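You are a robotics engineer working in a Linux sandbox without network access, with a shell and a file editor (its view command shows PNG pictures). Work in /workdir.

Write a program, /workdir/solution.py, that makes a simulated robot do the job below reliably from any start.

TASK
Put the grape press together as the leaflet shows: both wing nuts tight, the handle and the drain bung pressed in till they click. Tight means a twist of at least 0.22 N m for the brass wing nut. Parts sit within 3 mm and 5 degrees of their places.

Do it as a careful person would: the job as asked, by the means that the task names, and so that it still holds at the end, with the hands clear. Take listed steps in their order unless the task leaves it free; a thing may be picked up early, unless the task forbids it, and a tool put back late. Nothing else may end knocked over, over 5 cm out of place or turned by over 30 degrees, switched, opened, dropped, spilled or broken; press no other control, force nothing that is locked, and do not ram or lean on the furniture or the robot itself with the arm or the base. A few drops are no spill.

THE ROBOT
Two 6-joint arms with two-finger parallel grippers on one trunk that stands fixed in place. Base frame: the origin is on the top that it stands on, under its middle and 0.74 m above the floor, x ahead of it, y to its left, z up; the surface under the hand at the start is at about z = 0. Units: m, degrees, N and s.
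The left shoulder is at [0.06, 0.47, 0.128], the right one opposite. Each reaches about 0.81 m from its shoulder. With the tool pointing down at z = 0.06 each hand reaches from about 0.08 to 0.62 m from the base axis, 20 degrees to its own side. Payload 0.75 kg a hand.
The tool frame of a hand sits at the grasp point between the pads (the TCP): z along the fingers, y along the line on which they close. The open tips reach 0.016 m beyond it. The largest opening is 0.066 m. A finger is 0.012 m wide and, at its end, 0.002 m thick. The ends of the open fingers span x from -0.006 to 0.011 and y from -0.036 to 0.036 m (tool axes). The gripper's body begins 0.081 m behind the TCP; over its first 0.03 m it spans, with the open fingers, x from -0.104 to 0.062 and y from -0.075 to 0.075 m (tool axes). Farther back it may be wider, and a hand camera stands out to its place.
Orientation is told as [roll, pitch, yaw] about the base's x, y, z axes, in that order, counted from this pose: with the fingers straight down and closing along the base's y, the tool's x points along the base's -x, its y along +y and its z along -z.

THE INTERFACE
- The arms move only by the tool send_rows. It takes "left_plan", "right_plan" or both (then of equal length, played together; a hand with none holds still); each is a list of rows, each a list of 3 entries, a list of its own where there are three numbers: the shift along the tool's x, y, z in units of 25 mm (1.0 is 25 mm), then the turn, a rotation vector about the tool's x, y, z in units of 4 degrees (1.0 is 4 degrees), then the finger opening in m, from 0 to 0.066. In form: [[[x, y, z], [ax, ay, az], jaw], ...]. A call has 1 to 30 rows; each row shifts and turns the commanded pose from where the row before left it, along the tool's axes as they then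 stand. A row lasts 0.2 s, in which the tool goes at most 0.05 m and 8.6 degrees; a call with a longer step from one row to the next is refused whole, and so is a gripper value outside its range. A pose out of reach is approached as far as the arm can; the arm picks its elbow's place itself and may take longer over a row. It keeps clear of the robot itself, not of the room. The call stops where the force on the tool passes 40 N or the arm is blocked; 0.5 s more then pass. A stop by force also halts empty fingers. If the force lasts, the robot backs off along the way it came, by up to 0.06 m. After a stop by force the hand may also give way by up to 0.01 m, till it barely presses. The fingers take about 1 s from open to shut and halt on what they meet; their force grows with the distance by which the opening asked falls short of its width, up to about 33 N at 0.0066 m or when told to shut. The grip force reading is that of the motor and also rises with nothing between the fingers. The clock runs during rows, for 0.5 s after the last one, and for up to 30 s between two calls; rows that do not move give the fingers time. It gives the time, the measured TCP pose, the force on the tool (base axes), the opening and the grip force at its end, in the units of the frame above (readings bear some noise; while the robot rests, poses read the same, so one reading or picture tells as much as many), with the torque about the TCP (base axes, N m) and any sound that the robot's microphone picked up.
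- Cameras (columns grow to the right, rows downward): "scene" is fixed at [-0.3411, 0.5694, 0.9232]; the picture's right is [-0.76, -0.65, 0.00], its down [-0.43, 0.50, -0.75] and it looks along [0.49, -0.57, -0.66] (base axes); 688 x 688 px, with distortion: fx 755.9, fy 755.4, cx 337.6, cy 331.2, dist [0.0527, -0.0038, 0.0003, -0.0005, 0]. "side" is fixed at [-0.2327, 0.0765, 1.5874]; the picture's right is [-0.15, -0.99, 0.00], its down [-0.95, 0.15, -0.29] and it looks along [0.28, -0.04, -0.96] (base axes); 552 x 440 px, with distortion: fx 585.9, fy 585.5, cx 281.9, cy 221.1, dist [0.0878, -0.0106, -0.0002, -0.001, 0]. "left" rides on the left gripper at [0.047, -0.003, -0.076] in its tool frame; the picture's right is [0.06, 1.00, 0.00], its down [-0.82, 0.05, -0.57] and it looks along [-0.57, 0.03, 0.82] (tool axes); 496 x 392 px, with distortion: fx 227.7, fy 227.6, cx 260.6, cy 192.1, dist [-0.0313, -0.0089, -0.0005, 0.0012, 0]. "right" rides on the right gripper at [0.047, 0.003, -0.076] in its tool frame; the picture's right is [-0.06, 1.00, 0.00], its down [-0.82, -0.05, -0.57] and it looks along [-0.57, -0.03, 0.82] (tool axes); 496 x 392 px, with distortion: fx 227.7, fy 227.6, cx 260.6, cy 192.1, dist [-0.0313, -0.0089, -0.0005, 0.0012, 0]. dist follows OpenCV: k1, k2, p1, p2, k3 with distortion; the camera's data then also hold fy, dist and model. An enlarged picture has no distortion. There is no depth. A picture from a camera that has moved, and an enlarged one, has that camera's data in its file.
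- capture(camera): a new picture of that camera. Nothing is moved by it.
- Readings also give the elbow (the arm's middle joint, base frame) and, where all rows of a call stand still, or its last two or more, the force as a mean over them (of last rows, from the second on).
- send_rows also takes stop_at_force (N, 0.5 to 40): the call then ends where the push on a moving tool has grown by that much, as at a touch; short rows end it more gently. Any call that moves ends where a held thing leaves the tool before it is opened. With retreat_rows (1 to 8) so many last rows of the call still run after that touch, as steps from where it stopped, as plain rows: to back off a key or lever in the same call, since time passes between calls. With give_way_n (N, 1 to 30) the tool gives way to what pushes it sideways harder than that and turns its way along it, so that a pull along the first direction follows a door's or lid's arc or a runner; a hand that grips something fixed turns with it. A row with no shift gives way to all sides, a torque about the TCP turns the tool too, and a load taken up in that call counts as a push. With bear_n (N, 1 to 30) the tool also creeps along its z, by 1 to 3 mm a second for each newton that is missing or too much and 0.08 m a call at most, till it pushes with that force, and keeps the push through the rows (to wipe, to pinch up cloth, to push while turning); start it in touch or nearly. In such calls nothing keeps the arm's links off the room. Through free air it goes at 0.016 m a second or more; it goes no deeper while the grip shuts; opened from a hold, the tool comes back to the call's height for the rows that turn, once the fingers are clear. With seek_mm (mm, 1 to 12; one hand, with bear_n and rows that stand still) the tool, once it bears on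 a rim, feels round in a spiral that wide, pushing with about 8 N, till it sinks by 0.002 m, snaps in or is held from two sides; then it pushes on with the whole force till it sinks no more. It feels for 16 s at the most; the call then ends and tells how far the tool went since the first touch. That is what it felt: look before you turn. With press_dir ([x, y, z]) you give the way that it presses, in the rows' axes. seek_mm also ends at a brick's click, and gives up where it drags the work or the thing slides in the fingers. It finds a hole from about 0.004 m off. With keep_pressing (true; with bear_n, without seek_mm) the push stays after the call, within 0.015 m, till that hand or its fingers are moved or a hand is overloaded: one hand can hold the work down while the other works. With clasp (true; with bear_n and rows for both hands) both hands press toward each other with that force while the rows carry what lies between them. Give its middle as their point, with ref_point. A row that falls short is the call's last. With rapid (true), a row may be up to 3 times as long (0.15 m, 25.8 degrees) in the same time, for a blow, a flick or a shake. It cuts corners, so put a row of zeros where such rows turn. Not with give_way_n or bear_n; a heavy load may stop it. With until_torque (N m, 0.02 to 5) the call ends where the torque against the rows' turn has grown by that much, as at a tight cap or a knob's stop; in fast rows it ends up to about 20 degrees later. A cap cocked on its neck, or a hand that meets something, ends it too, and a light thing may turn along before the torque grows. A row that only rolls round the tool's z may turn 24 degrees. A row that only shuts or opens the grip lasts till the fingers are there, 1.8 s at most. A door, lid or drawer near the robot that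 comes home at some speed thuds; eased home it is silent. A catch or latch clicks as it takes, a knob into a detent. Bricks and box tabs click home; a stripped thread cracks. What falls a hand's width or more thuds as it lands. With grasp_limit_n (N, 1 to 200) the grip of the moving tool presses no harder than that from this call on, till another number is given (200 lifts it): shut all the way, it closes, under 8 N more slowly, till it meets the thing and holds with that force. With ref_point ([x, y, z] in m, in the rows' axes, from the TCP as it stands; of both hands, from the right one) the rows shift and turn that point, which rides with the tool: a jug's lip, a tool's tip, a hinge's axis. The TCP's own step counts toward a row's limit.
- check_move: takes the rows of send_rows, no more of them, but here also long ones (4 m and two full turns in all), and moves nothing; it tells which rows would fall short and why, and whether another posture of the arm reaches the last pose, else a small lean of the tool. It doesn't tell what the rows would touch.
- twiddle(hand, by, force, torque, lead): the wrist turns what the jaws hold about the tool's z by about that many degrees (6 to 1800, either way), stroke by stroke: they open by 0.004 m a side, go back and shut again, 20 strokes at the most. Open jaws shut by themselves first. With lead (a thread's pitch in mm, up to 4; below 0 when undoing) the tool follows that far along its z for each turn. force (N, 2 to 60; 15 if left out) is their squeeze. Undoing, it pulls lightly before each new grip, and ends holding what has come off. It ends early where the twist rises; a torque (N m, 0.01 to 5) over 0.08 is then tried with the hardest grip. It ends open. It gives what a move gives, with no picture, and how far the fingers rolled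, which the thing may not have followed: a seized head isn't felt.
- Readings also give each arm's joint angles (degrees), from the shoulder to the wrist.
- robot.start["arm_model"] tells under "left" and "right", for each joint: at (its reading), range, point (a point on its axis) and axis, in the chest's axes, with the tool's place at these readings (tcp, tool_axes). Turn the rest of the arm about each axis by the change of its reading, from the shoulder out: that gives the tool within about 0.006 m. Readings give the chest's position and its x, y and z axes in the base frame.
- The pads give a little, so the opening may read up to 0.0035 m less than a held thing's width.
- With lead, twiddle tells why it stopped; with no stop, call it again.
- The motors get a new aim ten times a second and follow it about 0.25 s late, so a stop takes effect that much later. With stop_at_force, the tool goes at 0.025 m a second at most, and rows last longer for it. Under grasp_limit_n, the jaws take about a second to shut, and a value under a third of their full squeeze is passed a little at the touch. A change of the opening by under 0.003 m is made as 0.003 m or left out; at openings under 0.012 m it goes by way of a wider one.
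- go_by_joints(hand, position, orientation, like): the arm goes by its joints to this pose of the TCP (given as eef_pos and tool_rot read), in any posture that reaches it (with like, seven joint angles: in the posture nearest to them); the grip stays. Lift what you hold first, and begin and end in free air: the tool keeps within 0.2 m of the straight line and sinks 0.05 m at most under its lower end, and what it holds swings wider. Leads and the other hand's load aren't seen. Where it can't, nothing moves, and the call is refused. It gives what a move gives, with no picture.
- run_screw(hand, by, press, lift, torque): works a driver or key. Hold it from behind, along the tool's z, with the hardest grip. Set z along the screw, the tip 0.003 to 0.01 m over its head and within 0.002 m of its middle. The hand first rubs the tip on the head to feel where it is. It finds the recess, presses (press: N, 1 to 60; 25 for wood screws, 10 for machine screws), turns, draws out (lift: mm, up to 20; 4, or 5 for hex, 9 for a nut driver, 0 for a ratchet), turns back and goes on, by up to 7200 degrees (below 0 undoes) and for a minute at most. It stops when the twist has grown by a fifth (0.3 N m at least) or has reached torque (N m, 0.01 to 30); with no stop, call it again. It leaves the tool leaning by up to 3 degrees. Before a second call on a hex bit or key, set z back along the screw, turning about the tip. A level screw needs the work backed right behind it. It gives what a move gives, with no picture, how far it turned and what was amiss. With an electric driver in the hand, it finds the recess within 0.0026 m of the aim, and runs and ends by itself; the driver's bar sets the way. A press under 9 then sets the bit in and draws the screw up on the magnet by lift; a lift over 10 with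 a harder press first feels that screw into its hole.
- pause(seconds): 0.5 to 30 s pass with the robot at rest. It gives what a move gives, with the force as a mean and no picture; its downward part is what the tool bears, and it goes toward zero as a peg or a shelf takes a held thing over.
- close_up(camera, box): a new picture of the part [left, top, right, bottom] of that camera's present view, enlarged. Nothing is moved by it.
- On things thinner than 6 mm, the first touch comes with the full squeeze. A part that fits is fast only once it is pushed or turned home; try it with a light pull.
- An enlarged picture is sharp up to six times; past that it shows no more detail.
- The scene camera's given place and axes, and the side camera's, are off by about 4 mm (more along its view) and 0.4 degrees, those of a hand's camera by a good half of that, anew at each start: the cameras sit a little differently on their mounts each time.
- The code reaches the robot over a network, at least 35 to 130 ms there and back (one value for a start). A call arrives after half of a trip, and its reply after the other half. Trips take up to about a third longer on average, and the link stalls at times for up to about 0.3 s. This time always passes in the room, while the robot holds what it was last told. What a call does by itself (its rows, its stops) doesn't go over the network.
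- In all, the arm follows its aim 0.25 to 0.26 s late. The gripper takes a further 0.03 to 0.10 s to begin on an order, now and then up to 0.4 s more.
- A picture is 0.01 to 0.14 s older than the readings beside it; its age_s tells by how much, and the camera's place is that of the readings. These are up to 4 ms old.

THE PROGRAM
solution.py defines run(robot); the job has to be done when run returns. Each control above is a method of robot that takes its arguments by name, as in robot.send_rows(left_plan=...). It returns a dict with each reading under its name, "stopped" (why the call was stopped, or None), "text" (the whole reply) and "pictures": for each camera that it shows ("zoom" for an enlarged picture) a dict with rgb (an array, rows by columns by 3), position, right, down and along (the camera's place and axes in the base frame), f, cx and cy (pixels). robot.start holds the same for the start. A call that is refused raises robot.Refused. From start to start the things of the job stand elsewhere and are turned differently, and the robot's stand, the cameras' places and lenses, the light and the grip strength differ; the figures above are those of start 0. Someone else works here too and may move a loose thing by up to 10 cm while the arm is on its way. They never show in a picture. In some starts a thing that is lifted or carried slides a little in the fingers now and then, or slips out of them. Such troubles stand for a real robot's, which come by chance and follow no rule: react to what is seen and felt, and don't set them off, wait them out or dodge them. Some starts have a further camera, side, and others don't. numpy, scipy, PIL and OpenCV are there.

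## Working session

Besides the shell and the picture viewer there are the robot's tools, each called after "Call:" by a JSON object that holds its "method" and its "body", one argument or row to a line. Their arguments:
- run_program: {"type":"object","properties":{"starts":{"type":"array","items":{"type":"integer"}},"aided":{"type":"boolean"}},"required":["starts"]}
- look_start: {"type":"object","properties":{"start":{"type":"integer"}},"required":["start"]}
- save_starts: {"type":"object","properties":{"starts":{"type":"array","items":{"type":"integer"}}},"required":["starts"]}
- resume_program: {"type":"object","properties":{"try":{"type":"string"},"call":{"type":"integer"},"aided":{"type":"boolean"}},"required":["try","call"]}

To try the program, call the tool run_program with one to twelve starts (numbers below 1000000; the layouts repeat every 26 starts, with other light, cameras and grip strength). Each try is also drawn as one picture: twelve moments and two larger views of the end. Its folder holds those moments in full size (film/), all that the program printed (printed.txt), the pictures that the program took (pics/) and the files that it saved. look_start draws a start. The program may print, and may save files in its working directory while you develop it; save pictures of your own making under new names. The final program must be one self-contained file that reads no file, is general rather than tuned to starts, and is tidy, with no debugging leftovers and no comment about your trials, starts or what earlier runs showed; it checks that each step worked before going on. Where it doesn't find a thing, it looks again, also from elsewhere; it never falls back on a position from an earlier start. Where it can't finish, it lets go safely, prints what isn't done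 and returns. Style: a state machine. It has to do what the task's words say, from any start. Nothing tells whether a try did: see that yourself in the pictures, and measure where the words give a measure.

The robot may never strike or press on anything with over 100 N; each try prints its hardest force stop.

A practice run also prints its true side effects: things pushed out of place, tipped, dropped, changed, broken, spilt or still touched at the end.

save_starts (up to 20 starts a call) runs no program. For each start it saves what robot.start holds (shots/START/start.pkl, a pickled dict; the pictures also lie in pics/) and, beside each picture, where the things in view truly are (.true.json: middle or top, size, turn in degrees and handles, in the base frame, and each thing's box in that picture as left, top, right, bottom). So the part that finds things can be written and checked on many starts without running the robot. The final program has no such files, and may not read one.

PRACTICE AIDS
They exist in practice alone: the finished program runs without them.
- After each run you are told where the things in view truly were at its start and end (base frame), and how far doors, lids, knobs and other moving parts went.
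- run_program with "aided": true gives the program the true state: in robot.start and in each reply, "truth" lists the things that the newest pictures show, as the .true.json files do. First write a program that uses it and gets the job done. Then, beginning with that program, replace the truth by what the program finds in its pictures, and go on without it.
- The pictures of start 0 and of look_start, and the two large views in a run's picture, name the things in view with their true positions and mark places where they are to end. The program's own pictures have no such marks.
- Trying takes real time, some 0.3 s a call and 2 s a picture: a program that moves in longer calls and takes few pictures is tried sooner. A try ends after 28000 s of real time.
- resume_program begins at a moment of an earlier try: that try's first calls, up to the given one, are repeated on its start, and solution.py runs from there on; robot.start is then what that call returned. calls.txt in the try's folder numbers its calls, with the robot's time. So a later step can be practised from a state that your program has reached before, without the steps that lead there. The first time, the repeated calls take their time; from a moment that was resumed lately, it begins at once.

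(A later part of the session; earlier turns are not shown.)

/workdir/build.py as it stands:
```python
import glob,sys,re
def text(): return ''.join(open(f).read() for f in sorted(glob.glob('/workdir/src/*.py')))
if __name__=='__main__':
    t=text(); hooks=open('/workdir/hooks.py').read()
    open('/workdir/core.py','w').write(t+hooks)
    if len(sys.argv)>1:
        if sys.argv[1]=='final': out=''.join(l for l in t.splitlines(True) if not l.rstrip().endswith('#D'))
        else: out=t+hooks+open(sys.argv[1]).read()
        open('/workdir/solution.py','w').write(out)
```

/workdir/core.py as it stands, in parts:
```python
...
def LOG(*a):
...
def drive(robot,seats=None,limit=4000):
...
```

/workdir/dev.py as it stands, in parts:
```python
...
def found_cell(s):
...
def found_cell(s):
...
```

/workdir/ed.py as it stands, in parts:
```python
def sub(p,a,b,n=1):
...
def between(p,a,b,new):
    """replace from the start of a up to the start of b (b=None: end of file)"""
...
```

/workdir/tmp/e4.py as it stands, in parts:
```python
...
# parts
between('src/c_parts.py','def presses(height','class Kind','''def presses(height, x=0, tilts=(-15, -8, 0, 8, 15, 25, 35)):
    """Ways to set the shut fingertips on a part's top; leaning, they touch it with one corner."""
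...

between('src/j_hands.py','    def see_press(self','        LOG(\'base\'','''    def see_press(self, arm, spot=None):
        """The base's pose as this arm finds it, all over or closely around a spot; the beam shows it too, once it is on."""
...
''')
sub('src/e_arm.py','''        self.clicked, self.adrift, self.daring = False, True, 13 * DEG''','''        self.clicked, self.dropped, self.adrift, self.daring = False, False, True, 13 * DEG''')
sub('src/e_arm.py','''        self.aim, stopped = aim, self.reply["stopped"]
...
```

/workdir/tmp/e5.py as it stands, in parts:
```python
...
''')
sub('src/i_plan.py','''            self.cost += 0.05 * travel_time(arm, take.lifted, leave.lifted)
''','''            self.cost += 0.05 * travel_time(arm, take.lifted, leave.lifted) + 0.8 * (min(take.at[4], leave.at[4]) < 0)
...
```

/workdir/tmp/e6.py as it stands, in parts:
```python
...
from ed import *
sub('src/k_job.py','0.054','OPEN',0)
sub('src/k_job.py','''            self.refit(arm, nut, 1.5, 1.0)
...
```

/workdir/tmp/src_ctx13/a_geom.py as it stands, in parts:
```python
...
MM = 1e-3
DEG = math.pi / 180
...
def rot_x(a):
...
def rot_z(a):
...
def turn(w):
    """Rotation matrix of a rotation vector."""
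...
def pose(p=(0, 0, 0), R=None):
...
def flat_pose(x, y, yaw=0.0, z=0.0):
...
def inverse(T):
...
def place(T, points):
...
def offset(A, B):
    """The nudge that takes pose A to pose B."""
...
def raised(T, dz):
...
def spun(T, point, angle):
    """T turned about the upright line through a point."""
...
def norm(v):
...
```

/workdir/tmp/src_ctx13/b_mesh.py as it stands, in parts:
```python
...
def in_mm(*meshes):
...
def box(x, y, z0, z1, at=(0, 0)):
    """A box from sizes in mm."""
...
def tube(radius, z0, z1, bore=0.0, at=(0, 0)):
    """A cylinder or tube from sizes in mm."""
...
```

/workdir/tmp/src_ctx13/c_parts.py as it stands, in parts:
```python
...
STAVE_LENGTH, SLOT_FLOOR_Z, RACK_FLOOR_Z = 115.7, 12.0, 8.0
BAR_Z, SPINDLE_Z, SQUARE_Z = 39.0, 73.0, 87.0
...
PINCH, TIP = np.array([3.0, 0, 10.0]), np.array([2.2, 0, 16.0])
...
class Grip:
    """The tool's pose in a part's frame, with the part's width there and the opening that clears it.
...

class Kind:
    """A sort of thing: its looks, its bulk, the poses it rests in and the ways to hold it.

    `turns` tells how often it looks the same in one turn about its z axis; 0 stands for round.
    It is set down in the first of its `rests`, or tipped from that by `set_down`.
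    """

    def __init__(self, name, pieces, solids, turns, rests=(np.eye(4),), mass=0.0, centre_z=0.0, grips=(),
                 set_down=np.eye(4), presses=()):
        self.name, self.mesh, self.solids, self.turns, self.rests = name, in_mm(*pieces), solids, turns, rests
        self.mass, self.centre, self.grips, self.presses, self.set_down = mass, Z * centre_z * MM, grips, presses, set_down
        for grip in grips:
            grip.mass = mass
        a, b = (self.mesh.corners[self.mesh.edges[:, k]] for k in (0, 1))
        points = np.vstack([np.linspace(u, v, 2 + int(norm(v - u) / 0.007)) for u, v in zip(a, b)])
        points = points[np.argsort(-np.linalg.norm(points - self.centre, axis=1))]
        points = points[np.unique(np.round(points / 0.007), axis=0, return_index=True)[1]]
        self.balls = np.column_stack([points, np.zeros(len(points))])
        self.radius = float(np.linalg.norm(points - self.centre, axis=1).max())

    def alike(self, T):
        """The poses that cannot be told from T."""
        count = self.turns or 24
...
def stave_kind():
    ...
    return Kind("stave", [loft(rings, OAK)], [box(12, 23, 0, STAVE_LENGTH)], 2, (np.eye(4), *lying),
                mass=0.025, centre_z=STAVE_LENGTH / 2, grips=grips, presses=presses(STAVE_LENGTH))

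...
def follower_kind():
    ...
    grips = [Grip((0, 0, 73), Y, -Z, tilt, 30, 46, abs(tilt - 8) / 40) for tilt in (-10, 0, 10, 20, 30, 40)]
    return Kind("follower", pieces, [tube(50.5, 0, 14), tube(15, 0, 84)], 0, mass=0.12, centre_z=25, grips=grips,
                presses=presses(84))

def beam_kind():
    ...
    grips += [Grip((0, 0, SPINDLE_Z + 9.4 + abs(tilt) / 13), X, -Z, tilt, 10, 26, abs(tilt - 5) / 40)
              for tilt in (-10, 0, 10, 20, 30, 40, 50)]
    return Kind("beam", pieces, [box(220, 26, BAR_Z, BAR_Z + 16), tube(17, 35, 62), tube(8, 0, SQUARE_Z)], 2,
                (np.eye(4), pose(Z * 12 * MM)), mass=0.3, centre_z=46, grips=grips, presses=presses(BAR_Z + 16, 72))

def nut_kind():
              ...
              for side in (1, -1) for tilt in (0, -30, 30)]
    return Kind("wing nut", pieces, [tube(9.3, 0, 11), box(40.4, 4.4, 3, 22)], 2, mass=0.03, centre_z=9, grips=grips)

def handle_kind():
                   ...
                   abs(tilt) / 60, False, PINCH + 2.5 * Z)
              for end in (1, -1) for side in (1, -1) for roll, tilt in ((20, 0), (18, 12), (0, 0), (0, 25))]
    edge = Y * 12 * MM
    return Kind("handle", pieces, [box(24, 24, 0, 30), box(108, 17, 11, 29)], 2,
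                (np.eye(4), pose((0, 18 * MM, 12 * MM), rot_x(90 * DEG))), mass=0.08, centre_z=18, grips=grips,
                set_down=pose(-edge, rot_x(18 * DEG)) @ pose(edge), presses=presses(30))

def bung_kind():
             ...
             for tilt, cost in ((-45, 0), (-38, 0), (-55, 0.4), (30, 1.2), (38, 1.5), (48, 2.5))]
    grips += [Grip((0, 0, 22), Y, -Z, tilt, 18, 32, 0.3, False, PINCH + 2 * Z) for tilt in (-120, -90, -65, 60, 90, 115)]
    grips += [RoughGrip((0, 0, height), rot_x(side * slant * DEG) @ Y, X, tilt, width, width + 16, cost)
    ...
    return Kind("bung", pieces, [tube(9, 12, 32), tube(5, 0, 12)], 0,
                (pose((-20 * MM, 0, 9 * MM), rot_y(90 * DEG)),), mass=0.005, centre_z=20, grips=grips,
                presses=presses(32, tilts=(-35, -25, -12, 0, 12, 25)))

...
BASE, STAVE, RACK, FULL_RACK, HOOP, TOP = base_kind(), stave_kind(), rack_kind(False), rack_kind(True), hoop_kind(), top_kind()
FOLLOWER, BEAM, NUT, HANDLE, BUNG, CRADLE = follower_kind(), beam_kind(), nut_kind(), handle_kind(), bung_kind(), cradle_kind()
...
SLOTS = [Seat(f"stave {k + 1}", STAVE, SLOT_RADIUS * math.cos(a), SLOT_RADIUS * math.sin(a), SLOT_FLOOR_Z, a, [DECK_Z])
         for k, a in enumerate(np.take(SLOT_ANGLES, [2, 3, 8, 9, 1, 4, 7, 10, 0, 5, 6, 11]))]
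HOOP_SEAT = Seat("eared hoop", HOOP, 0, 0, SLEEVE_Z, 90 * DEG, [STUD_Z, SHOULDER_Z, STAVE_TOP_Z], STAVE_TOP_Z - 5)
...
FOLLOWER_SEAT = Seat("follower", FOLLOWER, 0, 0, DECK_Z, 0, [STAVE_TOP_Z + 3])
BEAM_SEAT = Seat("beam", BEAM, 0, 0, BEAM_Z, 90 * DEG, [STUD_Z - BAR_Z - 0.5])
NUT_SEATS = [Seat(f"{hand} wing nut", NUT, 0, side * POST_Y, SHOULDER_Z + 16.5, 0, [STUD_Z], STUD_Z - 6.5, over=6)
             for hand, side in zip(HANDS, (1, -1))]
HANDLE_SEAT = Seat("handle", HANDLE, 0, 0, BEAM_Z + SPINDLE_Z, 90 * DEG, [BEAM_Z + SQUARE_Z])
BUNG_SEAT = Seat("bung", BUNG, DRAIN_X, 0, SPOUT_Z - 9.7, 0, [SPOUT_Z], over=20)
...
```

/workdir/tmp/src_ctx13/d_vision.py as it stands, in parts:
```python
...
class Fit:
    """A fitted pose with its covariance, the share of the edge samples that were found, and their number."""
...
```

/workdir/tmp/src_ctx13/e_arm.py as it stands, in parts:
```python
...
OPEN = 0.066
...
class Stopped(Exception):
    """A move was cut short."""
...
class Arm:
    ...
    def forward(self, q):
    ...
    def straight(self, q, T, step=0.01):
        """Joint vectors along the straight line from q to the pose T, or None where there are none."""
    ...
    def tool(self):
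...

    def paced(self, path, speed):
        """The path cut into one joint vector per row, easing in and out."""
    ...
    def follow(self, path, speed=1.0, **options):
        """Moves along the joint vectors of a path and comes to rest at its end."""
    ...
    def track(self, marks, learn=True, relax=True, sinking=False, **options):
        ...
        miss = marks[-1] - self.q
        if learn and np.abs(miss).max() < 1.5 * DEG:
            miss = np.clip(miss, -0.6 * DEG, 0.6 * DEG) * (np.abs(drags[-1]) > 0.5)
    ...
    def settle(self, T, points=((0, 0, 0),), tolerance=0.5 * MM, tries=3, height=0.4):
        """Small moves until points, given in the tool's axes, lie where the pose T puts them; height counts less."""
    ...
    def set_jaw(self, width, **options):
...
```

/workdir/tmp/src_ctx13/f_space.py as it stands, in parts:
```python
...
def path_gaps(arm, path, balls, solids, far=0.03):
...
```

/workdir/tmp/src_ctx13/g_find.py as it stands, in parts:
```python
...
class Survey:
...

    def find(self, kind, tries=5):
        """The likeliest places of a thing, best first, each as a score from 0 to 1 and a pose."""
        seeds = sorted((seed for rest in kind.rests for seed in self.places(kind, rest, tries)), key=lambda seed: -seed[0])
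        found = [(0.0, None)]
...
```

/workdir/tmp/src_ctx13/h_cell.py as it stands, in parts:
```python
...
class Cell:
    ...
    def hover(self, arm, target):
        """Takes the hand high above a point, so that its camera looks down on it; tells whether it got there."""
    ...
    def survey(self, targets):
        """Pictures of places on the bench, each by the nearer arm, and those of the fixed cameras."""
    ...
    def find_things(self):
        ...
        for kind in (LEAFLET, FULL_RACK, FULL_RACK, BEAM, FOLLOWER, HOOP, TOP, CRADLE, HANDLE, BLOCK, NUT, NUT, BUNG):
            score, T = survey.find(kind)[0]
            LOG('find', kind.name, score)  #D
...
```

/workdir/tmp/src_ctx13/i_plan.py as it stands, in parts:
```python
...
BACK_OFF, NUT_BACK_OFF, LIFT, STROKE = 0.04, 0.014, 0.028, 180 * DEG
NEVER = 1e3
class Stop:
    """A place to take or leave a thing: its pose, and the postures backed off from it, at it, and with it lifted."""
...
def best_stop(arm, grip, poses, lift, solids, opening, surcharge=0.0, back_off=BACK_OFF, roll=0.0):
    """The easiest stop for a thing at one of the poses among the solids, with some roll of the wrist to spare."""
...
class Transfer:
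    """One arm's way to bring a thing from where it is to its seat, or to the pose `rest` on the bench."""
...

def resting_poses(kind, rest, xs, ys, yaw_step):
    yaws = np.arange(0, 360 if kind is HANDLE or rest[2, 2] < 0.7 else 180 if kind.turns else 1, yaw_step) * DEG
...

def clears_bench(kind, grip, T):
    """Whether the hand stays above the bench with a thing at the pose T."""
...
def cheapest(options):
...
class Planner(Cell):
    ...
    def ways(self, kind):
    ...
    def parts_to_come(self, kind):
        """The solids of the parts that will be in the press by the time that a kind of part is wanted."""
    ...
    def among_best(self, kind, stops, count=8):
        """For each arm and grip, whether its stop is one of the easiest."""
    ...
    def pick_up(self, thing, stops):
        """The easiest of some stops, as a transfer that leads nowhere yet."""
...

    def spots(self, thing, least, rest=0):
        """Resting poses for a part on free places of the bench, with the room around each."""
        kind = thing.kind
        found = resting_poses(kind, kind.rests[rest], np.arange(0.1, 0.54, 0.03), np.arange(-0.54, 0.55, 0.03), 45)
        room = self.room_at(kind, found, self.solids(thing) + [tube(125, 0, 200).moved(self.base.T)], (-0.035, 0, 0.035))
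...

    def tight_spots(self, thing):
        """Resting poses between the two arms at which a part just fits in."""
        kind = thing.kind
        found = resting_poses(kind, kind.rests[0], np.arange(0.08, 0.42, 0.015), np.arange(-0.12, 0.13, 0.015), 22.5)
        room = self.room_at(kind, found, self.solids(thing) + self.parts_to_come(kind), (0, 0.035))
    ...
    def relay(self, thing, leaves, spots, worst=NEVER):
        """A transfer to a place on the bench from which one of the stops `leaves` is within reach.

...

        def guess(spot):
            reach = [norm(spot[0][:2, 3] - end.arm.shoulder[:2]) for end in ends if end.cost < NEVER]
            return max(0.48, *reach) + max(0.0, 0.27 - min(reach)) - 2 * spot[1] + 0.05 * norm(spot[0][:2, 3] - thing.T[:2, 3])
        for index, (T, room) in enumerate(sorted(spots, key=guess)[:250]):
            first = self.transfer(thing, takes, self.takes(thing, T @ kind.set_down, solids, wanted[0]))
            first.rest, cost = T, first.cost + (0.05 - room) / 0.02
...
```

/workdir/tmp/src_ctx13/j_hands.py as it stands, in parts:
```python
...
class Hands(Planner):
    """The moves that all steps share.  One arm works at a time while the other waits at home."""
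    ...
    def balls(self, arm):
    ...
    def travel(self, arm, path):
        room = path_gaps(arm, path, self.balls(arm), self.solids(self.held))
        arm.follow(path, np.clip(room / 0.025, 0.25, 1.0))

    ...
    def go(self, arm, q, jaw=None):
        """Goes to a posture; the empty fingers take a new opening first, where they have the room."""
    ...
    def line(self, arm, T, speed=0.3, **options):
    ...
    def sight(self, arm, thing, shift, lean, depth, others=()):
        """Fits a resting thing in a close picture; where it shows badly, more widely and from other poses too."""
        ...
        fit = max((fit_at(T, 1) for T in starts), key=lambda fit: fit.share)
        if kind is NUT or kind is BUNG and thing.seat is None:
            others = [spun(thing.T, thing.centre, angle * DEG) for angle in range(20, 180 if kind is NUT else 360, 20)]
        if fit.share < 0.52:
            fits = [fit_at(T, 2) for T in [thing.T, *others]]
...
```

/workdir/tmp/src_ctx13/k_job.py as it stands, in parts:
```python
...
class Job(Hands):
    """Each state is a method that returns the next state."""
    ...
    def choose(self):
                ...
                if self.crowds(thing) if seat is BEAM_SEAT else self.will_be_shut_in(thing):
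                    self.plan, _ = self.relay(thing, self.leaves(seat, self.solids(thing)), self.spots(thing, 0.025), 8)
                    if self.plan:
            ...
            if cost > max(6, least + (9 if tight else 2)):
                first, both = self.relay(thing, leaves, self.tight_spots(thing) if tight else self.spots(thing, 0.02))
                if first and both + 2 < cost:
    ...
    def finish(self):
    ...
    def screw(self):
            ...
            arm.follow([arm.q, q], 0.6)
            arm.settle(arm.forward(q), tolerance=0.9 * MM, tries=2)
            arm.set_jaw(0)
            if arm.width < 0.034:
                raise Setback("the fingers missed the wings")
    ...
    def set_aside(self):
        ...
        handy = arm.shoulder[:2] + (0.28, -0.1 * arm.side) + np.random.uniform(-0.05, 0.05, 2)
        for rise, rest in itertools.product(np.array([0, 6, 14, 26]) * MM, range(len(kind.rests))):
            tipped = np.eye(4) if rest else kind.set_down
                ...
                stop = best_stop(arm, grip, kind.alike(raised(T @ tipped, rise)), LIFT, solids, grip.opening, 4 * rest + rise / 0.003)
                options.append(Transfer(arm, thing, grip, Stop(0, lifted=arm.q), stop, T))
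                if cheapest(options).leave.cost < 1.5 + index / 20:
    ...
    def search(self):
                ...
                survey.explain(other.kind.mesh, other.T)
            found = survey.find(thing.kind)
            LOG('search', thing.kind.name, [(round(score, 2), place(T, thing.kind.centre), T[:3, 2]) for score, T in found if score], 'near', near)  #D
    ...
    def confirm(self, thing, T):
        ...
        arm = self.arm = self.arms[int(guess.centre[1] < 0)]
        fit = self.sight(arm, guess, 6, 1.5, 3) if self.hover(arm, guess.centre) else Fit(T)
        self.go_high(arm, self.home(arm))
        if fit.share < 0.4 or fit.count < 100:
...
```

```bash
cd /workdir && cat > tmp/e1.py <<'E'
from ed import *
P='src/c_parts.py'
between(P,'class Kind:','        for grip in grips:','''class Kind:
    """A sort of thing: its looks, its bulk, the poses it rests in and the ways to hold it.

    `turns` tells how often it looks the same in one turn about its z axis; 0 stands for round.
    After a fall it may also lie turned about its x axis by one of the angles `fallen`.
    Each of the `set_downs`, best first, names a resting pose and the angle by which it is tipped from that when let go.
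    """

    def __init__(self, name, pieces, solids, turns, rests=(np.eye(4),), mass=0.0, centre_z=0.0, grips=(),
                 fallen=(), set_downs=((0, 0),), presses=()):
        self.name, self.mesh, self.solids, self.turns, self.rests = name, in_mm(*pieces), solids, turns, list(rests)
        self.mass, self.centre, self.grips, self.presses = mass, Z * centre_z * MM, grips, presses
        self.all_rests = self.rests + [self.lying(rot_x(angle * DEG)) for angle in fallen]
        self.set_downs = [(self.all_rests[k], self.tipped(self.all_rests[k], rot_x(angle * DEG))) for k, angle in set_downs]
''')
sub(P,'''    def alike(self, T):''','''    def lying(self, R):
        return pose((0, -R[1] @ self.centre, -(self.mesh.corners @ R[2]).min()), R)

    def tipped(self, rest, R):
        """The turn R about the edge on which the part then stands, in the part's own frame."""
        corners = place(rest, self.mesh.corners)
        edge = corners[np.argmin(corners @ R[2])] * (0, 1, 1)
        return inverse(rest) @ pose(edge, R) @ pose(-edge) @ rest

    def alike(self, T):''')
sub(P,'''centre_z=STAVE_LENGTH / 2, grips=grips, presses=presses(STAVE_LENGTH))''','''centre_z=STAVE_LENGTH / 2, grips=grips, set_downs=((0, 0), (1, 0), (2, 0)),
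                presses=presses(STAVE_LENGTH))''')
sub(P,'''    return Kind("follower", pieces, [tube(50.5, 0, 14), tube(15, 0, 84)], 0, mass=0.12, centre_z=25, grips=grips,
                presses=presses(84))''','''    grips += [Grip((0, 0, 58), Y, -Z, tilt, 30, 46, 1, False) for tilt in (-85, -72, 72, 85)]
    return Kind("follower", pieces, [tube(50.5, 0, 14), tube(15, 0, 84)], 0, mass=0.12, centre_z=25, grips=grips,
                fallen=(117,), set_downs=((0, 0), (0, 38), (1, 0)), presses=presses(84))''')
sub(P,'''              for tilt in (-10, 0, 10, 20, 30, 40, 50)]
''','''              for tilt in (-10, 0, 10, 20, 30, 40, 50)]
    grips += [Grip((0, 0, SPINDLE_Z + 7), X, -Z, tilt, 10, 26, 1, False) for tilt in (-45, 55)]
''')
sub(P,'''mass=0.3, centre_z=46, grips=grips, presses=presses(BAR_Z + 16, 72))''','''mass=0.3, centre_z=46, grips=grips, fallen=(90,),
                set_downs=((0, 0), (2, 0)), presses=presses(BAR_Z + 16, 72))''')
sub(P,'''    return Kind("wing nut", pieces, [tube(9.3, 0, 11), box(40.4, 4.4, 3, 22)], 2, mass=0.03, centre_z=9, grips=grips)''',
'''    grips += [Grip((0, 0, 13), X, -Z, tilt, 40.4, 54, 1, False, PINCH + 2 * Z) for tilt in (-86, -78, -70, 70, 78, 86)]
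    return Kind("wing nut", pieces, [tube(9.3, 0, 11), box(40.4, 4.4, 3, 22)], 2, mass=0.03, centre_z=9, grips=grips,
                fallen=(123,), set_downs=((0, 0), (0, 30), (1, 0)))''')
sub(P,'''((20, 0), (18, 12), (0, 0), (0, 25))]
    edge = Y * 12 * MM
''','''((20, 0), (18, 12), (0, 0), (0, 25), (-60, 0))]
''')
sub(P,'''set_down=pose(-edge, rot_x(18 * DEG)) @ pose(edge), presses''','''fallen=(180,), set_downs=((0, 18), (1, 0), (1, 25)), presses''')
sub(P,'for tilt in (-120, -90, -65, 60, 90, 115)]','for tilt in (-140, -120, -90, -65, 60, 90, 115, 132)]')
sub(P,'''mass=0.005, centre_z=20, grips=grips,
''','''mass=0.005, centre_z=20, grips=grips, fallen=(0, 180),
''')
P='src/g_find.py'
sub(P,'def find(self, kind, tries=5):','def find(self, kind, rests, tries=5):')
sub(P,'for rest in kind.rests for seed','for rest in rests for seed')
sub('src/h_cell.py','survey.find(kind)[0]','survey.find(kind, kind.rests)[0]')
P='src/i_plan.py'
between(P,'def resting_poses','def clears_bench','''def resting_poses(kind, set_down, xs, ys, yaw_step):
    rest, tip = set_down
    yaws = np.arange(0, 360 if min(rest[2, 2], tip[2, 2]) < 0.99 else 180 if kind.turns else 1, yaw_step) * DEG
    return [flat_pose(x, y, yaw) @ rest for x, y, yaw in itertools.product(xs, ys, yaws)]


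''')
sub(P,'def spots(self, thing, least, rest=0):','def spots(self, thing, set_down, least=0.02):')
sub(P,'resting_poses(kind, kind.rests[rest],','resting_poses(kind, set_down,')
sub(P,'def tight_spots(self, thing):','def tight_spots(self, thing, set_down):')
sub(P,'resting_poses(kind, kind.rests[0],','resting_poses(kind, set_down,')
between(P,'''        """A transfer to a place on the bench''','        def guess(spot)','''        """A transfer to one of the places that `spots` gives, from which one of the stops `leaves` is within reach.

        The way on from there counts no more than `worst`.
        """
        kind, best, least_cost = thing.kind, None, NEVER
        for rest, tip in kind.set_downs:
            takes = self.takes(thing, wanted=[clears_bench(kind, grip, rest @ tip) for _, grip in self.ways(kind)])
            if rest is kind.rests[0] and cheapest(takes).cost < NEVER:
                break
        else:
            return None, NEVER
        ends = [self.pick_up(thing, stops) for stops in (takes, leaves)]
        solids, wanted = self.solids(thing) + self.parts_to_come(kind), [self.among_best(kind, stops) for stops in (takes, leaves)]

''')
sub(P,'enumerate(sorted(spots, key=guess)[:250])','enumerate(sorted(spots(thing, (rest, tip)), key=guess)[:250])')
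sub(P,'T @ kind.set_down, solids','T @ tip, solids')
P='src/k_job.py'
sub(P,'self.spots(thing, 0.025), 8)','self.spots, 8)')
sub(P,'self.tight_spots(thing) if tight else self.spots(thing, 0.02))','self.tight_spots if tight else self.spots)')
between(P,'        for rise, rest in itertools.product','                options.append(Transfer(arm, thing, grip, Stop(0','''        for rise, (rank, (rest, tip)) in itertools.product(np.array([0, 6, 14, 26]) * MM, enumerate(kind.set_downs)):
            if not clears_bench(kind, grip, raised(rest @ tip, rise)):
                continue
            spots = sorted(self.spots(thing, (rest, tip), 0.025), key=lambda spot: norm(spot[0][:2, 3] - handy))
            surcharge = rank + 3 * (rest is not kind.rests[0]) + rise / 0.003
            for index, (T, _) in enumerate(spots[:200]):
                stop = best_stop(arm, grip, kind.alike(raised(T @ tip, rise)), LIFT, solids, grip.opening, surcharge)
''')
sub(P,'found = survey.find(thing.kind)','found = survey.find(thing.kind, thing.kind.all_rests)')
sub(P,'''        fit = self.sight(arm, guess, 6, 1.5, 3) if self.hover(arm, guess.centre) else Fit(T)
''','''        fit = Fit(T)
        if self.hover(arm, guess.centre):
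            fit = self.sight(arm, guess, 6, 1.5, 3)
            if fit.share < 0.45 and thing.kind.radius > 0.04:
                fit = max(fit, self.sight(arm, guess, 6, 7, 10), key=lambda fit: fit.share)
''')
P='src/j_hands.py'
between(P,'        if kind is NUT or kind is BUNG and thing.seat is None:','        if fit.share < 0.52:','''        if kind is NUT or kind is BUNG and abs(thing.T[2, 2]) < 0.7:
            others = [spun(thing.T, thing.centre, angle * DEG) for angle in range(20, 180 if thing.T[2, 2] > 0.7 else 360, 20)]
''')
P='src/e_arm.py'
sub(P,'if learn and np.abs(miss).max() < 1.5 * DEG:','if learn and np.abs(miss).max() < 4 * DEG and norm(offset(self.tool, self.forward(marks[-1]))[:3]) < 11 * MM:')
sub(P,'''    def paced(self''','''    def shed_drift(self):
        """A large bias tells that the commanded pose has drifted, so that is set anew."""
        if np.abs(self.bias).max() > 0.55 * DEG:
            self.bias, self.adrift = 0.3 * self.bias, True

    def paced(self''')
sub('src/j_hands.py','''        arm.follow(path, np.clip(room''','''        arm.shed_drift()
        arm.follow(path, np.clip(room''')
sub('src/k_job.py','''            arm.settle(arm.forward(q), tolerance=0.9 * MM, tries=2)
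            arm.set_jaw(0)
''','''            loose = heights[-1] > self.seat.slide - 2.5 * MM
            arm.settle(arm.forward(q), tolerance=1.0 * MM, tries=6 if loose else 2, height=0.3)
            arm.set_jaw(0)
''')
E
./py tmp/e1.py && python3 build.py x_all.py && cat > tmp/t1.py <<'E'
from dev import *
import time
c=found_cell(3)
for k in (STAVE,FOLLOWER,BEAM,NUT,HANDLE,BUNG):
    print(k.name,[ (np.round(r[:3,3]*1e3,1).tolist()) for r in k.all_rests],[np.round((r@t)[:3,3]*1e3,1).tolist() for r,t in k.set_downs])
    for ri,r in enumerate(k.all_rests):
        print('  rest',ri,[i for i,g in enumerate(k.grips) if clears_bench(k,g,r)])
    for r,t in k.set_downs: print('  down',[i for i,g in enumerate(k.grips) if clears_bench(k,g,r@t)])
E
./py tmp/t1.py
```

```text
stave [[0.0, 0.0, 0.0], [-58.0, 0.0, 6.0], [0.0, 58.0, 11.5]] [[0.0, 0.0, 0.0], [-58.0, 0.0, 6.0], [0.0, 58.0, 11.5]]
  rest 0 [0, 1, 2, 3, 4, 5, 6, 7, 8, 9, 10, 11, 12, 13, 14, 15, 16, 17, 18, 19]
  rest 1 [16, 17, 18, 19]
  rest 2 [12, 13, 14, 15]
  down [0, 1, 2, 3, 4, 5, 6, 7, 8, 9, 10, 11, 12, 13, 14, 15, 16, 17, 18, 19]
  down [16, 17, 18, 19]
  down [12, 13, 14, 15]
follower [[0.0, 0.0, 0.0], [0.0, 22.3, 51.4]] [[0.0, 0.0, 0.0], [0.0, -10.1, 29.2], [0.0, 22.3, 51.4]]
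  rest 0 [0, 1, 2, 3, 4, 5, 8, 9]
  rest 1 [6, 7, 8, 9]
  down [0, 1, 2, 3, 4, 5, 8, 9]
  down [0, 1, 2, 3, 4, 5, 6, 7, 8, 9]
  down [6, 7, 8, 9]
beam [[0.0, 0.0, 0.0], [0.0, 0.0, 12.0], [0.0, 46.0, 17.0]] [[0.0, 0.0, 0.0], [0.0, 46.0, 17.0]]
  rest 0 [0, 1, 2, 3, 4, 5, 6, 7, 8, 9, 10, 11, 12, 13, 14]
  rest 1 [0, 1, 2, 3, 4, 5, 6, 7, 8, 9, 10, 11, 12, 13, 14]
  rest 2 [11, 12, 13, 14]
  down [0, 1, 2, 3, 4, 5, 6, 7, 8, 9, 10, 11, 12, 13, 14]
  down [11, 12, 13, 14]
wing nut [[0.0, 0.0, 0.0], [0.0, 7.5, 13.9]] [[0.0, 0.0, 0.0], [0.0, -1.2, 4.6], [0.0, 7.5, 13.9]]
  rest 0 [0, 1, 2, 3, 4, 5, 6, 7, 8, 9, 10, 11, 12, 13, 14, 15, 16, 17, 18, 19, 20, 21, 22, 23, 24, 25, 26, 27, 28, 29, 30, 31, 32, 33, 34, 35]
  rest 1 [36, 37, 38, 40, 41]
  down [0, 1, 2, 3, 4, 5, 6, 7, 8, 9, 10, 11, 12, 13, 14, 15, 16, 17, 18, 19, 20, 21, 22, 23, 24, 25, 26, 27, 28, 29, 30, 31, 32, 33, 34, 35]
  down [0, 1, 2, 3, 4, 5, 6, 7, 8, 9, 10, 11, 12, 13, 14, 15, 16, 17, 18, 19, 20, 21, 22, 23, 24, 25, 26, 27, 28, 29, 30, 31, 32, 33, 34, 35, 37, 38, 39, 40, 41]
  down [36, 37, 38, 40, 41]
handle [[0.0, 0.0, 0.0], [0.0, 18.0, 12.0], [0.0, 0.0, 30.0]] [[0.0, -0.6, 3.7], [0.0, 18.0, 12.0], [0.0, 10.4, 22.6]]
  rest 0 [0, 1, 2, 3, 4]
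  rest 1 [5, 6, 7, 8, 10, 11, 12, 13, 15, 16, 17, 18, 20, 21, 22, 23]
  rest 2 [9, 14, 19, 24]
  down [0, 1, 2, 3, 4, 5, 6, 10, 11, 15, 16, 20, 21]
  down [5, 6, 7, 8, 10, 11, 12, 13, 15, 16, 17, 18, 20, 21, 22, 23]
  down [5, 6, 7, 8, 9, 10, 11, 12, 13, 14, 15, 16, 17, 18, 19, 20, 21, 22, 23, 24]
bung [[-20.0, 0.0, 9.0], [0.0, 0.0, -0.0], [0.0, 0.0, 32.0]] [[-20.0, 0.0, 9.0]]
  rest 0 [0, 1, 2, 5, 6, 7, 8, 9, 10, 11, 12, 13, 14, 15, 16, 17, 18, 19, 20, 21, 22, 23, 24, 25, 26, 27, 28, 29, 30, 31, 32, 33, 34, 35, 36, 37]
  rest 1 [0, 1, 2, 3, 4, 5, 10, 15, 18, 21, 24]
  rest 2 [6, 7, 13]
  down [0, 1, 2, 5, 6, 7, 8, 9, 10, 11, 12, 13, 14, 15, 16, 17, 18, 19, 20, 21, 22, 23, 24, 25, 26, 27, 28, 29, 30, 31, 32, 33, 34, 35, 36, 37]
```

```bash
cd /workdir && cat > x_drop.py <<'E'

def run(robot):
    rng=np.random.default_rng(int(abs(robot.start['left_eef_pos'][0]*1e4+robot.start['right_eef_pos'][1]*1e5)))
    todo={STAVE:1,FOLLOWER:1,BEAM:1,NUT:2,HANDLE:1,BUNG:1,HOOP:1}
    grasp=Hands.grasp
    def dropping(self,arm,thing,grip,stop):
        grasp(self,arm,thing,grip,stop)
        if not todo.get(thing.kind): return
        todo[thing.kind]-=1
        up={STAVE:0.07,BEAM:0.0,HOOP:0.05,FOLLOWER:0.07}.get(thing.kind,0.04)
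        if thing.kind is STAVE:
            spots=sorted(self.spots(thing,STAVE.set_downs[1],0.04),key=lambda s:norm(s[0][:2,3]-thing.T[:2,3]))
            self.line(arm,raised(arm.tool,0.13))
            T=arm.tool.copy(); T[:2,3]=place(spots[0][0],STAVE.centre)[:2]
            with contextlib.suppress(Setback): self.line(arm,T,0.8); self.line(arm,raised(arm.tool,-0.12),0.6)
        else:
            self.line(arm,raised(arm.tool,up+0.002))
        ang={NUT:70,FOLLOWER:65,HANDLE:60,BUNG:70,HOOP:15,BEAM:8}.get(thing.kind,20)
        for k in range(8):
            ax=rot_z(rng.uniform(0,6.3))@X
            T=pose(arm.tool[:3,3],turn(ax*ang*DEG*(1-k/12))@arm.tool[:3,:3]); path=arm.straight(arm.q,T)
            if path and path_gaps(arm,path,self.balls(arm),self.solids(thing))[3:].min(initial=1)>0.008:
                arm.follow(path,0.8); break
        arm.load=None; arm.set_jaw(min(OPEN,arm.width+0.02)); arm.dropped=True
        LOG('DROP',thing.kind.name,k,arm.tool[:3,3])
        raise Stopped('the held thing left the tool')
    Hands.grasp=dropping
    def screw(self): self.line(self.arm,self.arm.tool@pose(-Z*NUT_BACK_OFF),0.4); return self.finish()
    Job.screw=screw
    drive(robot,[SLOTS[0],HOOP_SEAT,FOLLOWER_SEAT,BEAM_SEAT,*NUT_SEATS,HANDLE_SEAT,BUNG_SEAT],2600)
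E
python3 build.py x_drop.py
```

```text
(no output)
```

Call:
{"method": "run_program", "body": {
  "starts": [15,17,19,22]
}}

```text
start 15: the program ran to its end; ended at 1644 s after 1049 calls; force stops 0; side effects: none; picture: runs/050_start15/film.png
truly, at the start (base frame, m): oak stave middle [0.18, 0.162, 0.066], turned -125.0 degrees; oak stave middle [0.222, 0.132, 0.066], turned -125.0 degrees; oak stave middle [0.153, 0.124, 0.066], turned -125.0 degrees; oak stave middle [0.196, 0.094, 0.066], turned -125.0 degrees; oak stave middle [0.127, 0.087, 0.066], turned -125.0 degrees; oak stave middle [0.169, 0.057, 0.066], turned -125.0 degrees; oak stave middle [0.227, -0.246, 0.066], turned -91.0 degrees; oak stave middle [0.279, -0.247, 0.066], turned -91.0 degrees; oak stave middle [0.226, -0.292, 0.066], turned -91.0 degrees; oak stave middle [0.278, -0.293, 0.066], turned -91.0 degrees; oak stave middle [0.225, -0.338, 0.066], turned -91.0 degrees; oak stave middle [0.277, -0.339, 0.066], turned -91.0 degrees; black eared hoop middle [0.407, 0.098, 0.008], turned 91.0 degrees; tinned top hoop middle [0.411, -0.225, 0.01], turned -102.0 degrees; press follower middle [0.503, -0.432, 0.042], turned 24.0 degrees; red press beam middle [0.431, 0.103, 0.044], turned 114.0 degrees
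truly, at the end (base frame, m): oak stave middle [0.18, 0.162, 0.066], turned -125.0 degrees; oak stave middle [0.222, 0.132, 0.066], turned -125.0 degrees; oak stave middle [0.153, 0.124, 0.066], turned -125.0 degrees; oak stave middle [0.196, 0.094, 0.066], turned -125.0 degrees; oak stave middle [0.127, 0.087, 0.066], turned -125.0 degrees; oak stave middle [0.066, -0.14, 0.006], turned -128.0 degrees; oak stave middle [0.227, -0.246, 0.066], turned -91.0 degrees; oak stave middle [0.31, 0.006, 0.07], turned -105.0 degrees; oak stave middle [0.226, -0.292, 0.066], turned -91.0 degrees; oak stave middle [0.278, -0.293, 0.066], turned -91.0 degrees; oak stave middle [0.225, -0.338, 0.066], turned -91.0 degrees; oak stave middle [0.277, -0.339, 0.066], turned -91.0 degrees; black eared hoop middle [0.295, -0.051, 0.07], turned 90.0 degrees; tinned top hoop middle [0.411, -0.225, 0.01], turned -102.0 degrees; press follower middle [0.295, -0.05, 0.072], turned 162.0 degrees; red press beam middle [0.296, -0.049, 0.163], turned -90.0 degrees
Setback in take: the held thing left the tool
Setback in take: the held thing left the tool
Setback in take: the held thing left the tool
Setback in take: the hand does not get to the follower
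Setback in take: the held thing left the tool
Setback in insert: stopped in row 5 (right hand): the held thing left 
Setback in take: the held thing left the tool
Setback in search: the wing nut is not to be found
Setback in search: the wing nut is not to be found
Setback in search: the wing nut is not to be found
SKIP left wing nut
Setback in take: the held thing left the tool
Setback in choose: no way to take the wing nut
Setback in choose: no way to take the wing nut
Setback in choose: no way to take the wing nut
Setback in choose: no way to take the wing nut
Setback in choose: no way to take the wing nut
Setback in choose: no way to take the wing nut
SKIP right wing nut
Setback in take: the held thing left the tool
Setback in choose: no way to take the handle
Setback in choose: no way to take the handle
Setback in choose: no way to take the handle
Setback in choose: no way to take the handle
Setback in choose: no way to take the handle
Setback in choose: no way to take the handle
SKIP handle
Setback in take: the held thing left the tool
END 8 t 1644

start 17: the program ran to its end; ended at 2068 s after 1249 calls; force stops 0; side effects: none; picture: runs/050_start17/film.png
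truly, at the start (base frame, m): oak stave middle [0.066, 0.24, 0.066], turned -52.0 degrees; oak stave middle [0.107, 0.272, 0.066], turned -52.0 degrees; oak stave middle [0.094, 0.203, 0.066], turned -52.0 degrees; oak stave middle [0.135, 0.235, 0.066], turned -52.0 degrees; oak stave middle [0.122, 0.167, 0.066], turned -52.0 degrees; oak stave middle [0.163, 0.199, 0.066], turned -52.0 degrees; oak stave middle [0.175, -0.175, 0.066], turned -104.0 degrees; oak stave middle [0.226, -0.188, 0.066], turned -104.0 degrees; oak stave middle [0.164, -0.22, 0.066], turned -104.0 degrees; oak stave middle [0.214, -0.233, 0.066], turned -104.0 degrees; oak stave middle [0.153, -0.265, 0.066], turned -104.0 degrees; oak stave middle [0.203, -0.277, 0.066], turned -104.0 degrees; black eared hoop middle [0.395, 0.215, 0.008], turned -90.0 degrees; tinned top hoop middle [0.429, -0.113, 0.01], turned 74.0 degrees; press follower middle [0.446, -0.29, 0.042], turned -164.0 degrees; red press beam middle [0.504, 0.381, 0.044], turned 93.0 degrees
truly, at the end (base frame, m): oak stave middle [0.066, 0.24, 0.066], turned -52.0 degrees; oak stave middle [0.187, 0.241, 0.017], turned -59.0 degrees; oak stave middle [0.094, 0.203, 0.066], turned -52.0 degrees; oak stave middle [0.31, 0.056, 0.07], turned 75.0 degrees; oak stave middle [0.122, 0.167, 0.066], turned -52.0 degrees; oak stave middle [0.163, 0.199, 0.066], turned -52.0 degrees; oak stave middle [0.175, -0.175, 0.066], turned -104.0 degrees; oak stave middle [0.226, -0.188, 0.066], turned -104.0 degrees; oak stave middle [0.164, -0.22, 0.066], turned -104.0 degrees; oak stave middle [0.214, -0.233, 0.066], turned -104.0 degrees; oak stave middle [0.153, -0.265, 0.066], turned -104.0 degrees; oak stave middle [0.203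, -0.277, 0.066], turned -104.0 degrees; black eared hoop middle [0.295, -0.001, 0.07], turned 90.0 degrees; tinned top hoop middle [0.429, -0.113, 0.01], turned 74.0 degrees; press follower middle [0.295, -0.002, 0.072], turned 150.0 degrees; red press beam middle [0.583, 0.42, 0.017], turned 109.0 degrees
Setback in take: the held thing left the tool
Setback in take: the held thing left the tool
Setback in take: the held thing left the tool
Setback in take: the held thing left the tool
Setback in choose: no way to take the beam
Setback in choose: no way to take the beam
Setback in choose: no way to take the beam
Setback in choose: no way to take the beam
Setback in choose: no way to take the beam
Setback in choose: no way to take the beam
SKIP beam
Setback in take: the held thing left the tool
Setback in search: the wing nut is not to be found
Setback in search: the wing nut is not to be found
Setback in search: the wing nut is not to be found
SKIP left wing nut
Setback in take: the held thing left the tool
Setback in search: the wing nut is not to be found
Setback in search: the wing nut is not to be found
Setback in search: the wing nut is not to be found
SKIP right wing nut
Setback in take: the held thing left the tool
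Setback in take: stopped in row 7 (left hand): the held thing left the
Setback in check: the handle is not where it was
Setback in press: the handle is not where it was
Setback in press: the handle is not where it was
Setback in search: the handle is not to be found
Setback in search: the handle is not to be found
SKIP handle
Setback in take: the held thing left the tool
END 8 t 2068

start 19: the program ran to its end; ended at 2026 s after 1147 calls; force stops 0; side effects: none; picture: runs/050_start19/film.png
truly, at the start (base frame, m): oak stave middle [0.176, 0.321, 0.066], turned -115.0 degrees; oak stave middle [0.223, 0.299, 0.066], turned -115.0 degrees; oak stave middle [0.156, 0.279, 0.066], turned -115.0 degrees; oak stave middle [0.203, 0.257, 0.066], turned -115.0 degrees; oak stave middle [0.137, 0.238, 0.066], turned -115.0 degrees; oak stave middle [0.184, 0.215, 0.066], turned -115.0 degrees; oak stave middle [0.178, -0.082, 0.066], turned -104.0 degrees; oak stave middle [0.228, -0.094, 0.066], turned -104.0 degrees; oak stave middle [0.167, -0.126, 0.066], turned -104.0 degrees; oak stave middle [0.217, -0.139, 0.066], turned -104.0 degrees; oak stave middle [0.156, -0.171, 0.066], turned -104.0 degrees; oak stave middle [0.207, -0.183, 0.066], turned -104.0 degrees; black eared hoop middle [0.419, 0.257, 0.008], turned 86.0 degrees; tinned top hoop middle [0.355, -0.163, 0.01], turned -84.0 degrees; press follower middle [0.335, -0.331, 0.042], turned 84.0 degrees; red press beam middle [0.487, 0.424, 0.044], turned -176.0 degrees
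truly, at the end (base frame, m): oak stave middle [0.31, 0.156, 0.07], turned -105.0 degrees; oak stave middle [0.223, 0.299, 0.066], turned -115.0 degrees; oak stave middle [0.143, 0.276, 0.071], turned -115.0 degrees; oak stave middle [0.203, 0.257, 0.066], turned -115.0 degrees; oak stave middle [0.135, 0.234, 0.066], turned -115.0 degrees; oak stave middle [0.184, 0.215, 0.066], turned -115.0 degrees; oak stave middle [0.178, -0.082, 0.066], turned -104.0 degrees; oak stave middle [0.228, -0.094, 0.066], turned -104.0 degrees; oak stave middle [0.167, -0.126, 0.066], turned -104.0 degrees; oak stave middle [0.217, -0.139, 0.066], turned -104.0 degrees; oak stave middle [0.156, -0.171, 0.066], turned -104.0 degrees; oak stave middle [0.207, -0.183, 0.066], turned -104.0 degrees; black eared hoop middle [0.295, 0.1, 0.07], turned 90.0 degrees; tinned top hoop middle [0.355, -0.163, 0.01], turned -84.0 degrees; press follower middle [0.296, 0.101, 0.072], turned -26.0 degrees; red press beam middle [0.294, 0.1, 0.163], turned -90.0 degrees
Setback in take: the held thing left the tool
Setback in take: the eared hoop is not where it was
Setback in take: the held thing left the tool
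Setback in take: the held thing left the tool
Setback in take: stopped in row 7 (right hand): the held thing left th
Setback in take: the held thing left the tool
Setback in take: the held thing left the tool
Setback in search: the wing nut is not to be found
Setback in search: the wing nut is not to be found
Setback in search: the wing nut is not to be found
SKIP left wing nut
Setback in take: the held thing left the tool
Setback in search: the wing nut is not to be found
Setback in search: the wing nut is not to be found
Setback in search: the wing nut is not to be found
SKIP right wing nut
Setback in take: the held thing left the tool
Setback in choose: no way to take the handle
Setback in choose: no way to take the handle
Setback in choose: no way to take the handle
Setback in choose: no way to take the handle
Setback in choose: no way to take the handle
Setback in choose: no way to take the handle
SKIP handle
Setback in take: the bung is not where it was
Setback in take: out of reach
Setback in take: out of reach
Setback in take: out of reach
Setback in take: the held thing left the tool
END 8 t 2026

start 22: the program ran to its end; ended at 2224 s after 1114 calls; force stops 0; side effects: none; picture: runs/050_start22/film.png
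truly, at the start (base frame, m): oak stave middle [0.127, 0.321, 0.066], turned -79.0 degrees; oak stave middle [0.178, 0.332, 0.066], turned -79.0 degrees; oak stave middle [0.137, 0.276, 0.066], turned -79.0 degrees; oak stave middle [0.188, 0.287, 0.066], turned -79.0 degrees; oak stave middle [0.146, 0.231, 0.066], turned -79.0 degrees; oak stave middle [0.197, 0.241, 0.066], turned -79.0 degrees; oak stave middle [0.227, -0.115, 0.066], turned -86.0 degrees; oak stave middle [0.279, -0.112, 0.066], turned -86.0 degrees; oak stave middle [0.23, -0.161, 0.066], turned -86.0 degrees; oak stave middle [0.282, -0.158, 0.066], turned -86.0 degrees; oak stave middle [0.233, -0.207, 0.066], turned -86.0 degrees; oak stave middle [0.285, -0.203, 0.066], turned -86.0 degrees; black eared hoop middle [0.412, 0.221, 0.008], turned -96.0 degrees; tinned top hoop middle [0.422, -0.086, 0.01], turned 13.0 degrees; press follower middle [0.496, -0.343, 0.042], turned -57.0 degrees; red press beam middle [0.43, 0.23, 0.044], turned -98.0 degrees
truly, at the end (base frame, m): oak stave middle [0.31, 0.156, 0.07], turned -105.0 degrees; oak stave middle [0.317, 0.308, 0.006], turned -8.0 degrees; oak stave middle [0.137, 0.276, 0.066], turned -79.0 degrees; oak stave middle [0.188, 0.287, 0.066], turned -79.0 degrees; oak stave middle [0.146, 0.231, 0.066], turned -79.0 degrees; oak stave middle [0.197, 0.242, 0.066], turned -79.0 degrees; oak stave middle [0.227, -0.115, 0.066], turned -86.0 degrees; oak stave middle [0.279, -0.112, 0.066], turned -86.0 degrees; oak stave middle [0.23, -0.161, 0.066], turned -86.0 degrees; oak stave middle [0.282, -0.158, 0.066], turned -86.0 degrees; oak stave middle [0.233, -0.207, 0.066], turned -86.0 degrees; oak stave middle [0.285, -0.203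, 0.066], turned -86.0 degrees; black eared hoop middle [0.412, 0.221, 0.008], turned -96.0 degrees; tinned top hoop middle [0.422, -0.086, 0.01], turned 13.0 degrees; press follower middle [0.295, 0.099, 0.072], turned 168.0 degrees; red press beam middle [0.463, 0.222, 0.03], turned -107.0 degrees
Setback in take: the held thing left the tool
Setback in take: the held thing left the tool
Setback in take: no free path for the eared hoop
Setback in take: no free path for the eared hoop
Setback in take: no free path for the eared hoop
Setback in take: no free path for the eared hoop
Setback in take: no free path for the eared hoop
Setback in take: no free path for the eared hoop
Setback in take: no free path for the eared hoop
Setback in take: no free path for the eared hoop
Setback in take: no free path for the eared hoop
Setback in take: no free path for the eared hoop
Setback in take: no free path for the eared hoop
Setback in take: no free path for the eared hoop
Setback in take: no free path for the eared hoop
SKIP eared hoop
Setback in take: the held thing left the tool
Setback in choose: no way to take the beam
Setback in choose: no way to take the beam
Setback in choose: no way to take the beam
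Setback in choose: no way to take the beam
Setback in choose: no way to take the beam
Setback in choose: no way to take the beam
Setback in choose: no way to take the beam
SKIP beam
Setback in take: the held thing left the tool
Setback in search: the wing nut is not to be found
Setback in search: the wing nut is not to be found
Setback in search: the wing nut is not to be found
SKIP left wing nut
Setback in take: the hand does not get to the wing nut
Setback in take: the held thing left the tool
Setback in search: the wing nut is not to be found
Setback in choose: no way to take the wing nut
Setback in choose: no way to take the wing nut
Setback in choose: no way to take the wing nut
Setback in choose: no way to take the wing nut
SKIP right wing nut
Setback in take: the held thing left the tool
Setback in choose: no way to take the handle
Setback in choose: no way to take the handle
Setback in choose: no way to take the handle
Setback in choose: no way to take the handle
Setback in choose: no way to take the handle
Setback in choose: no way to take the handle
SKIP handle
Setback in take: the held thing left the tool
END 8 t 2224
```

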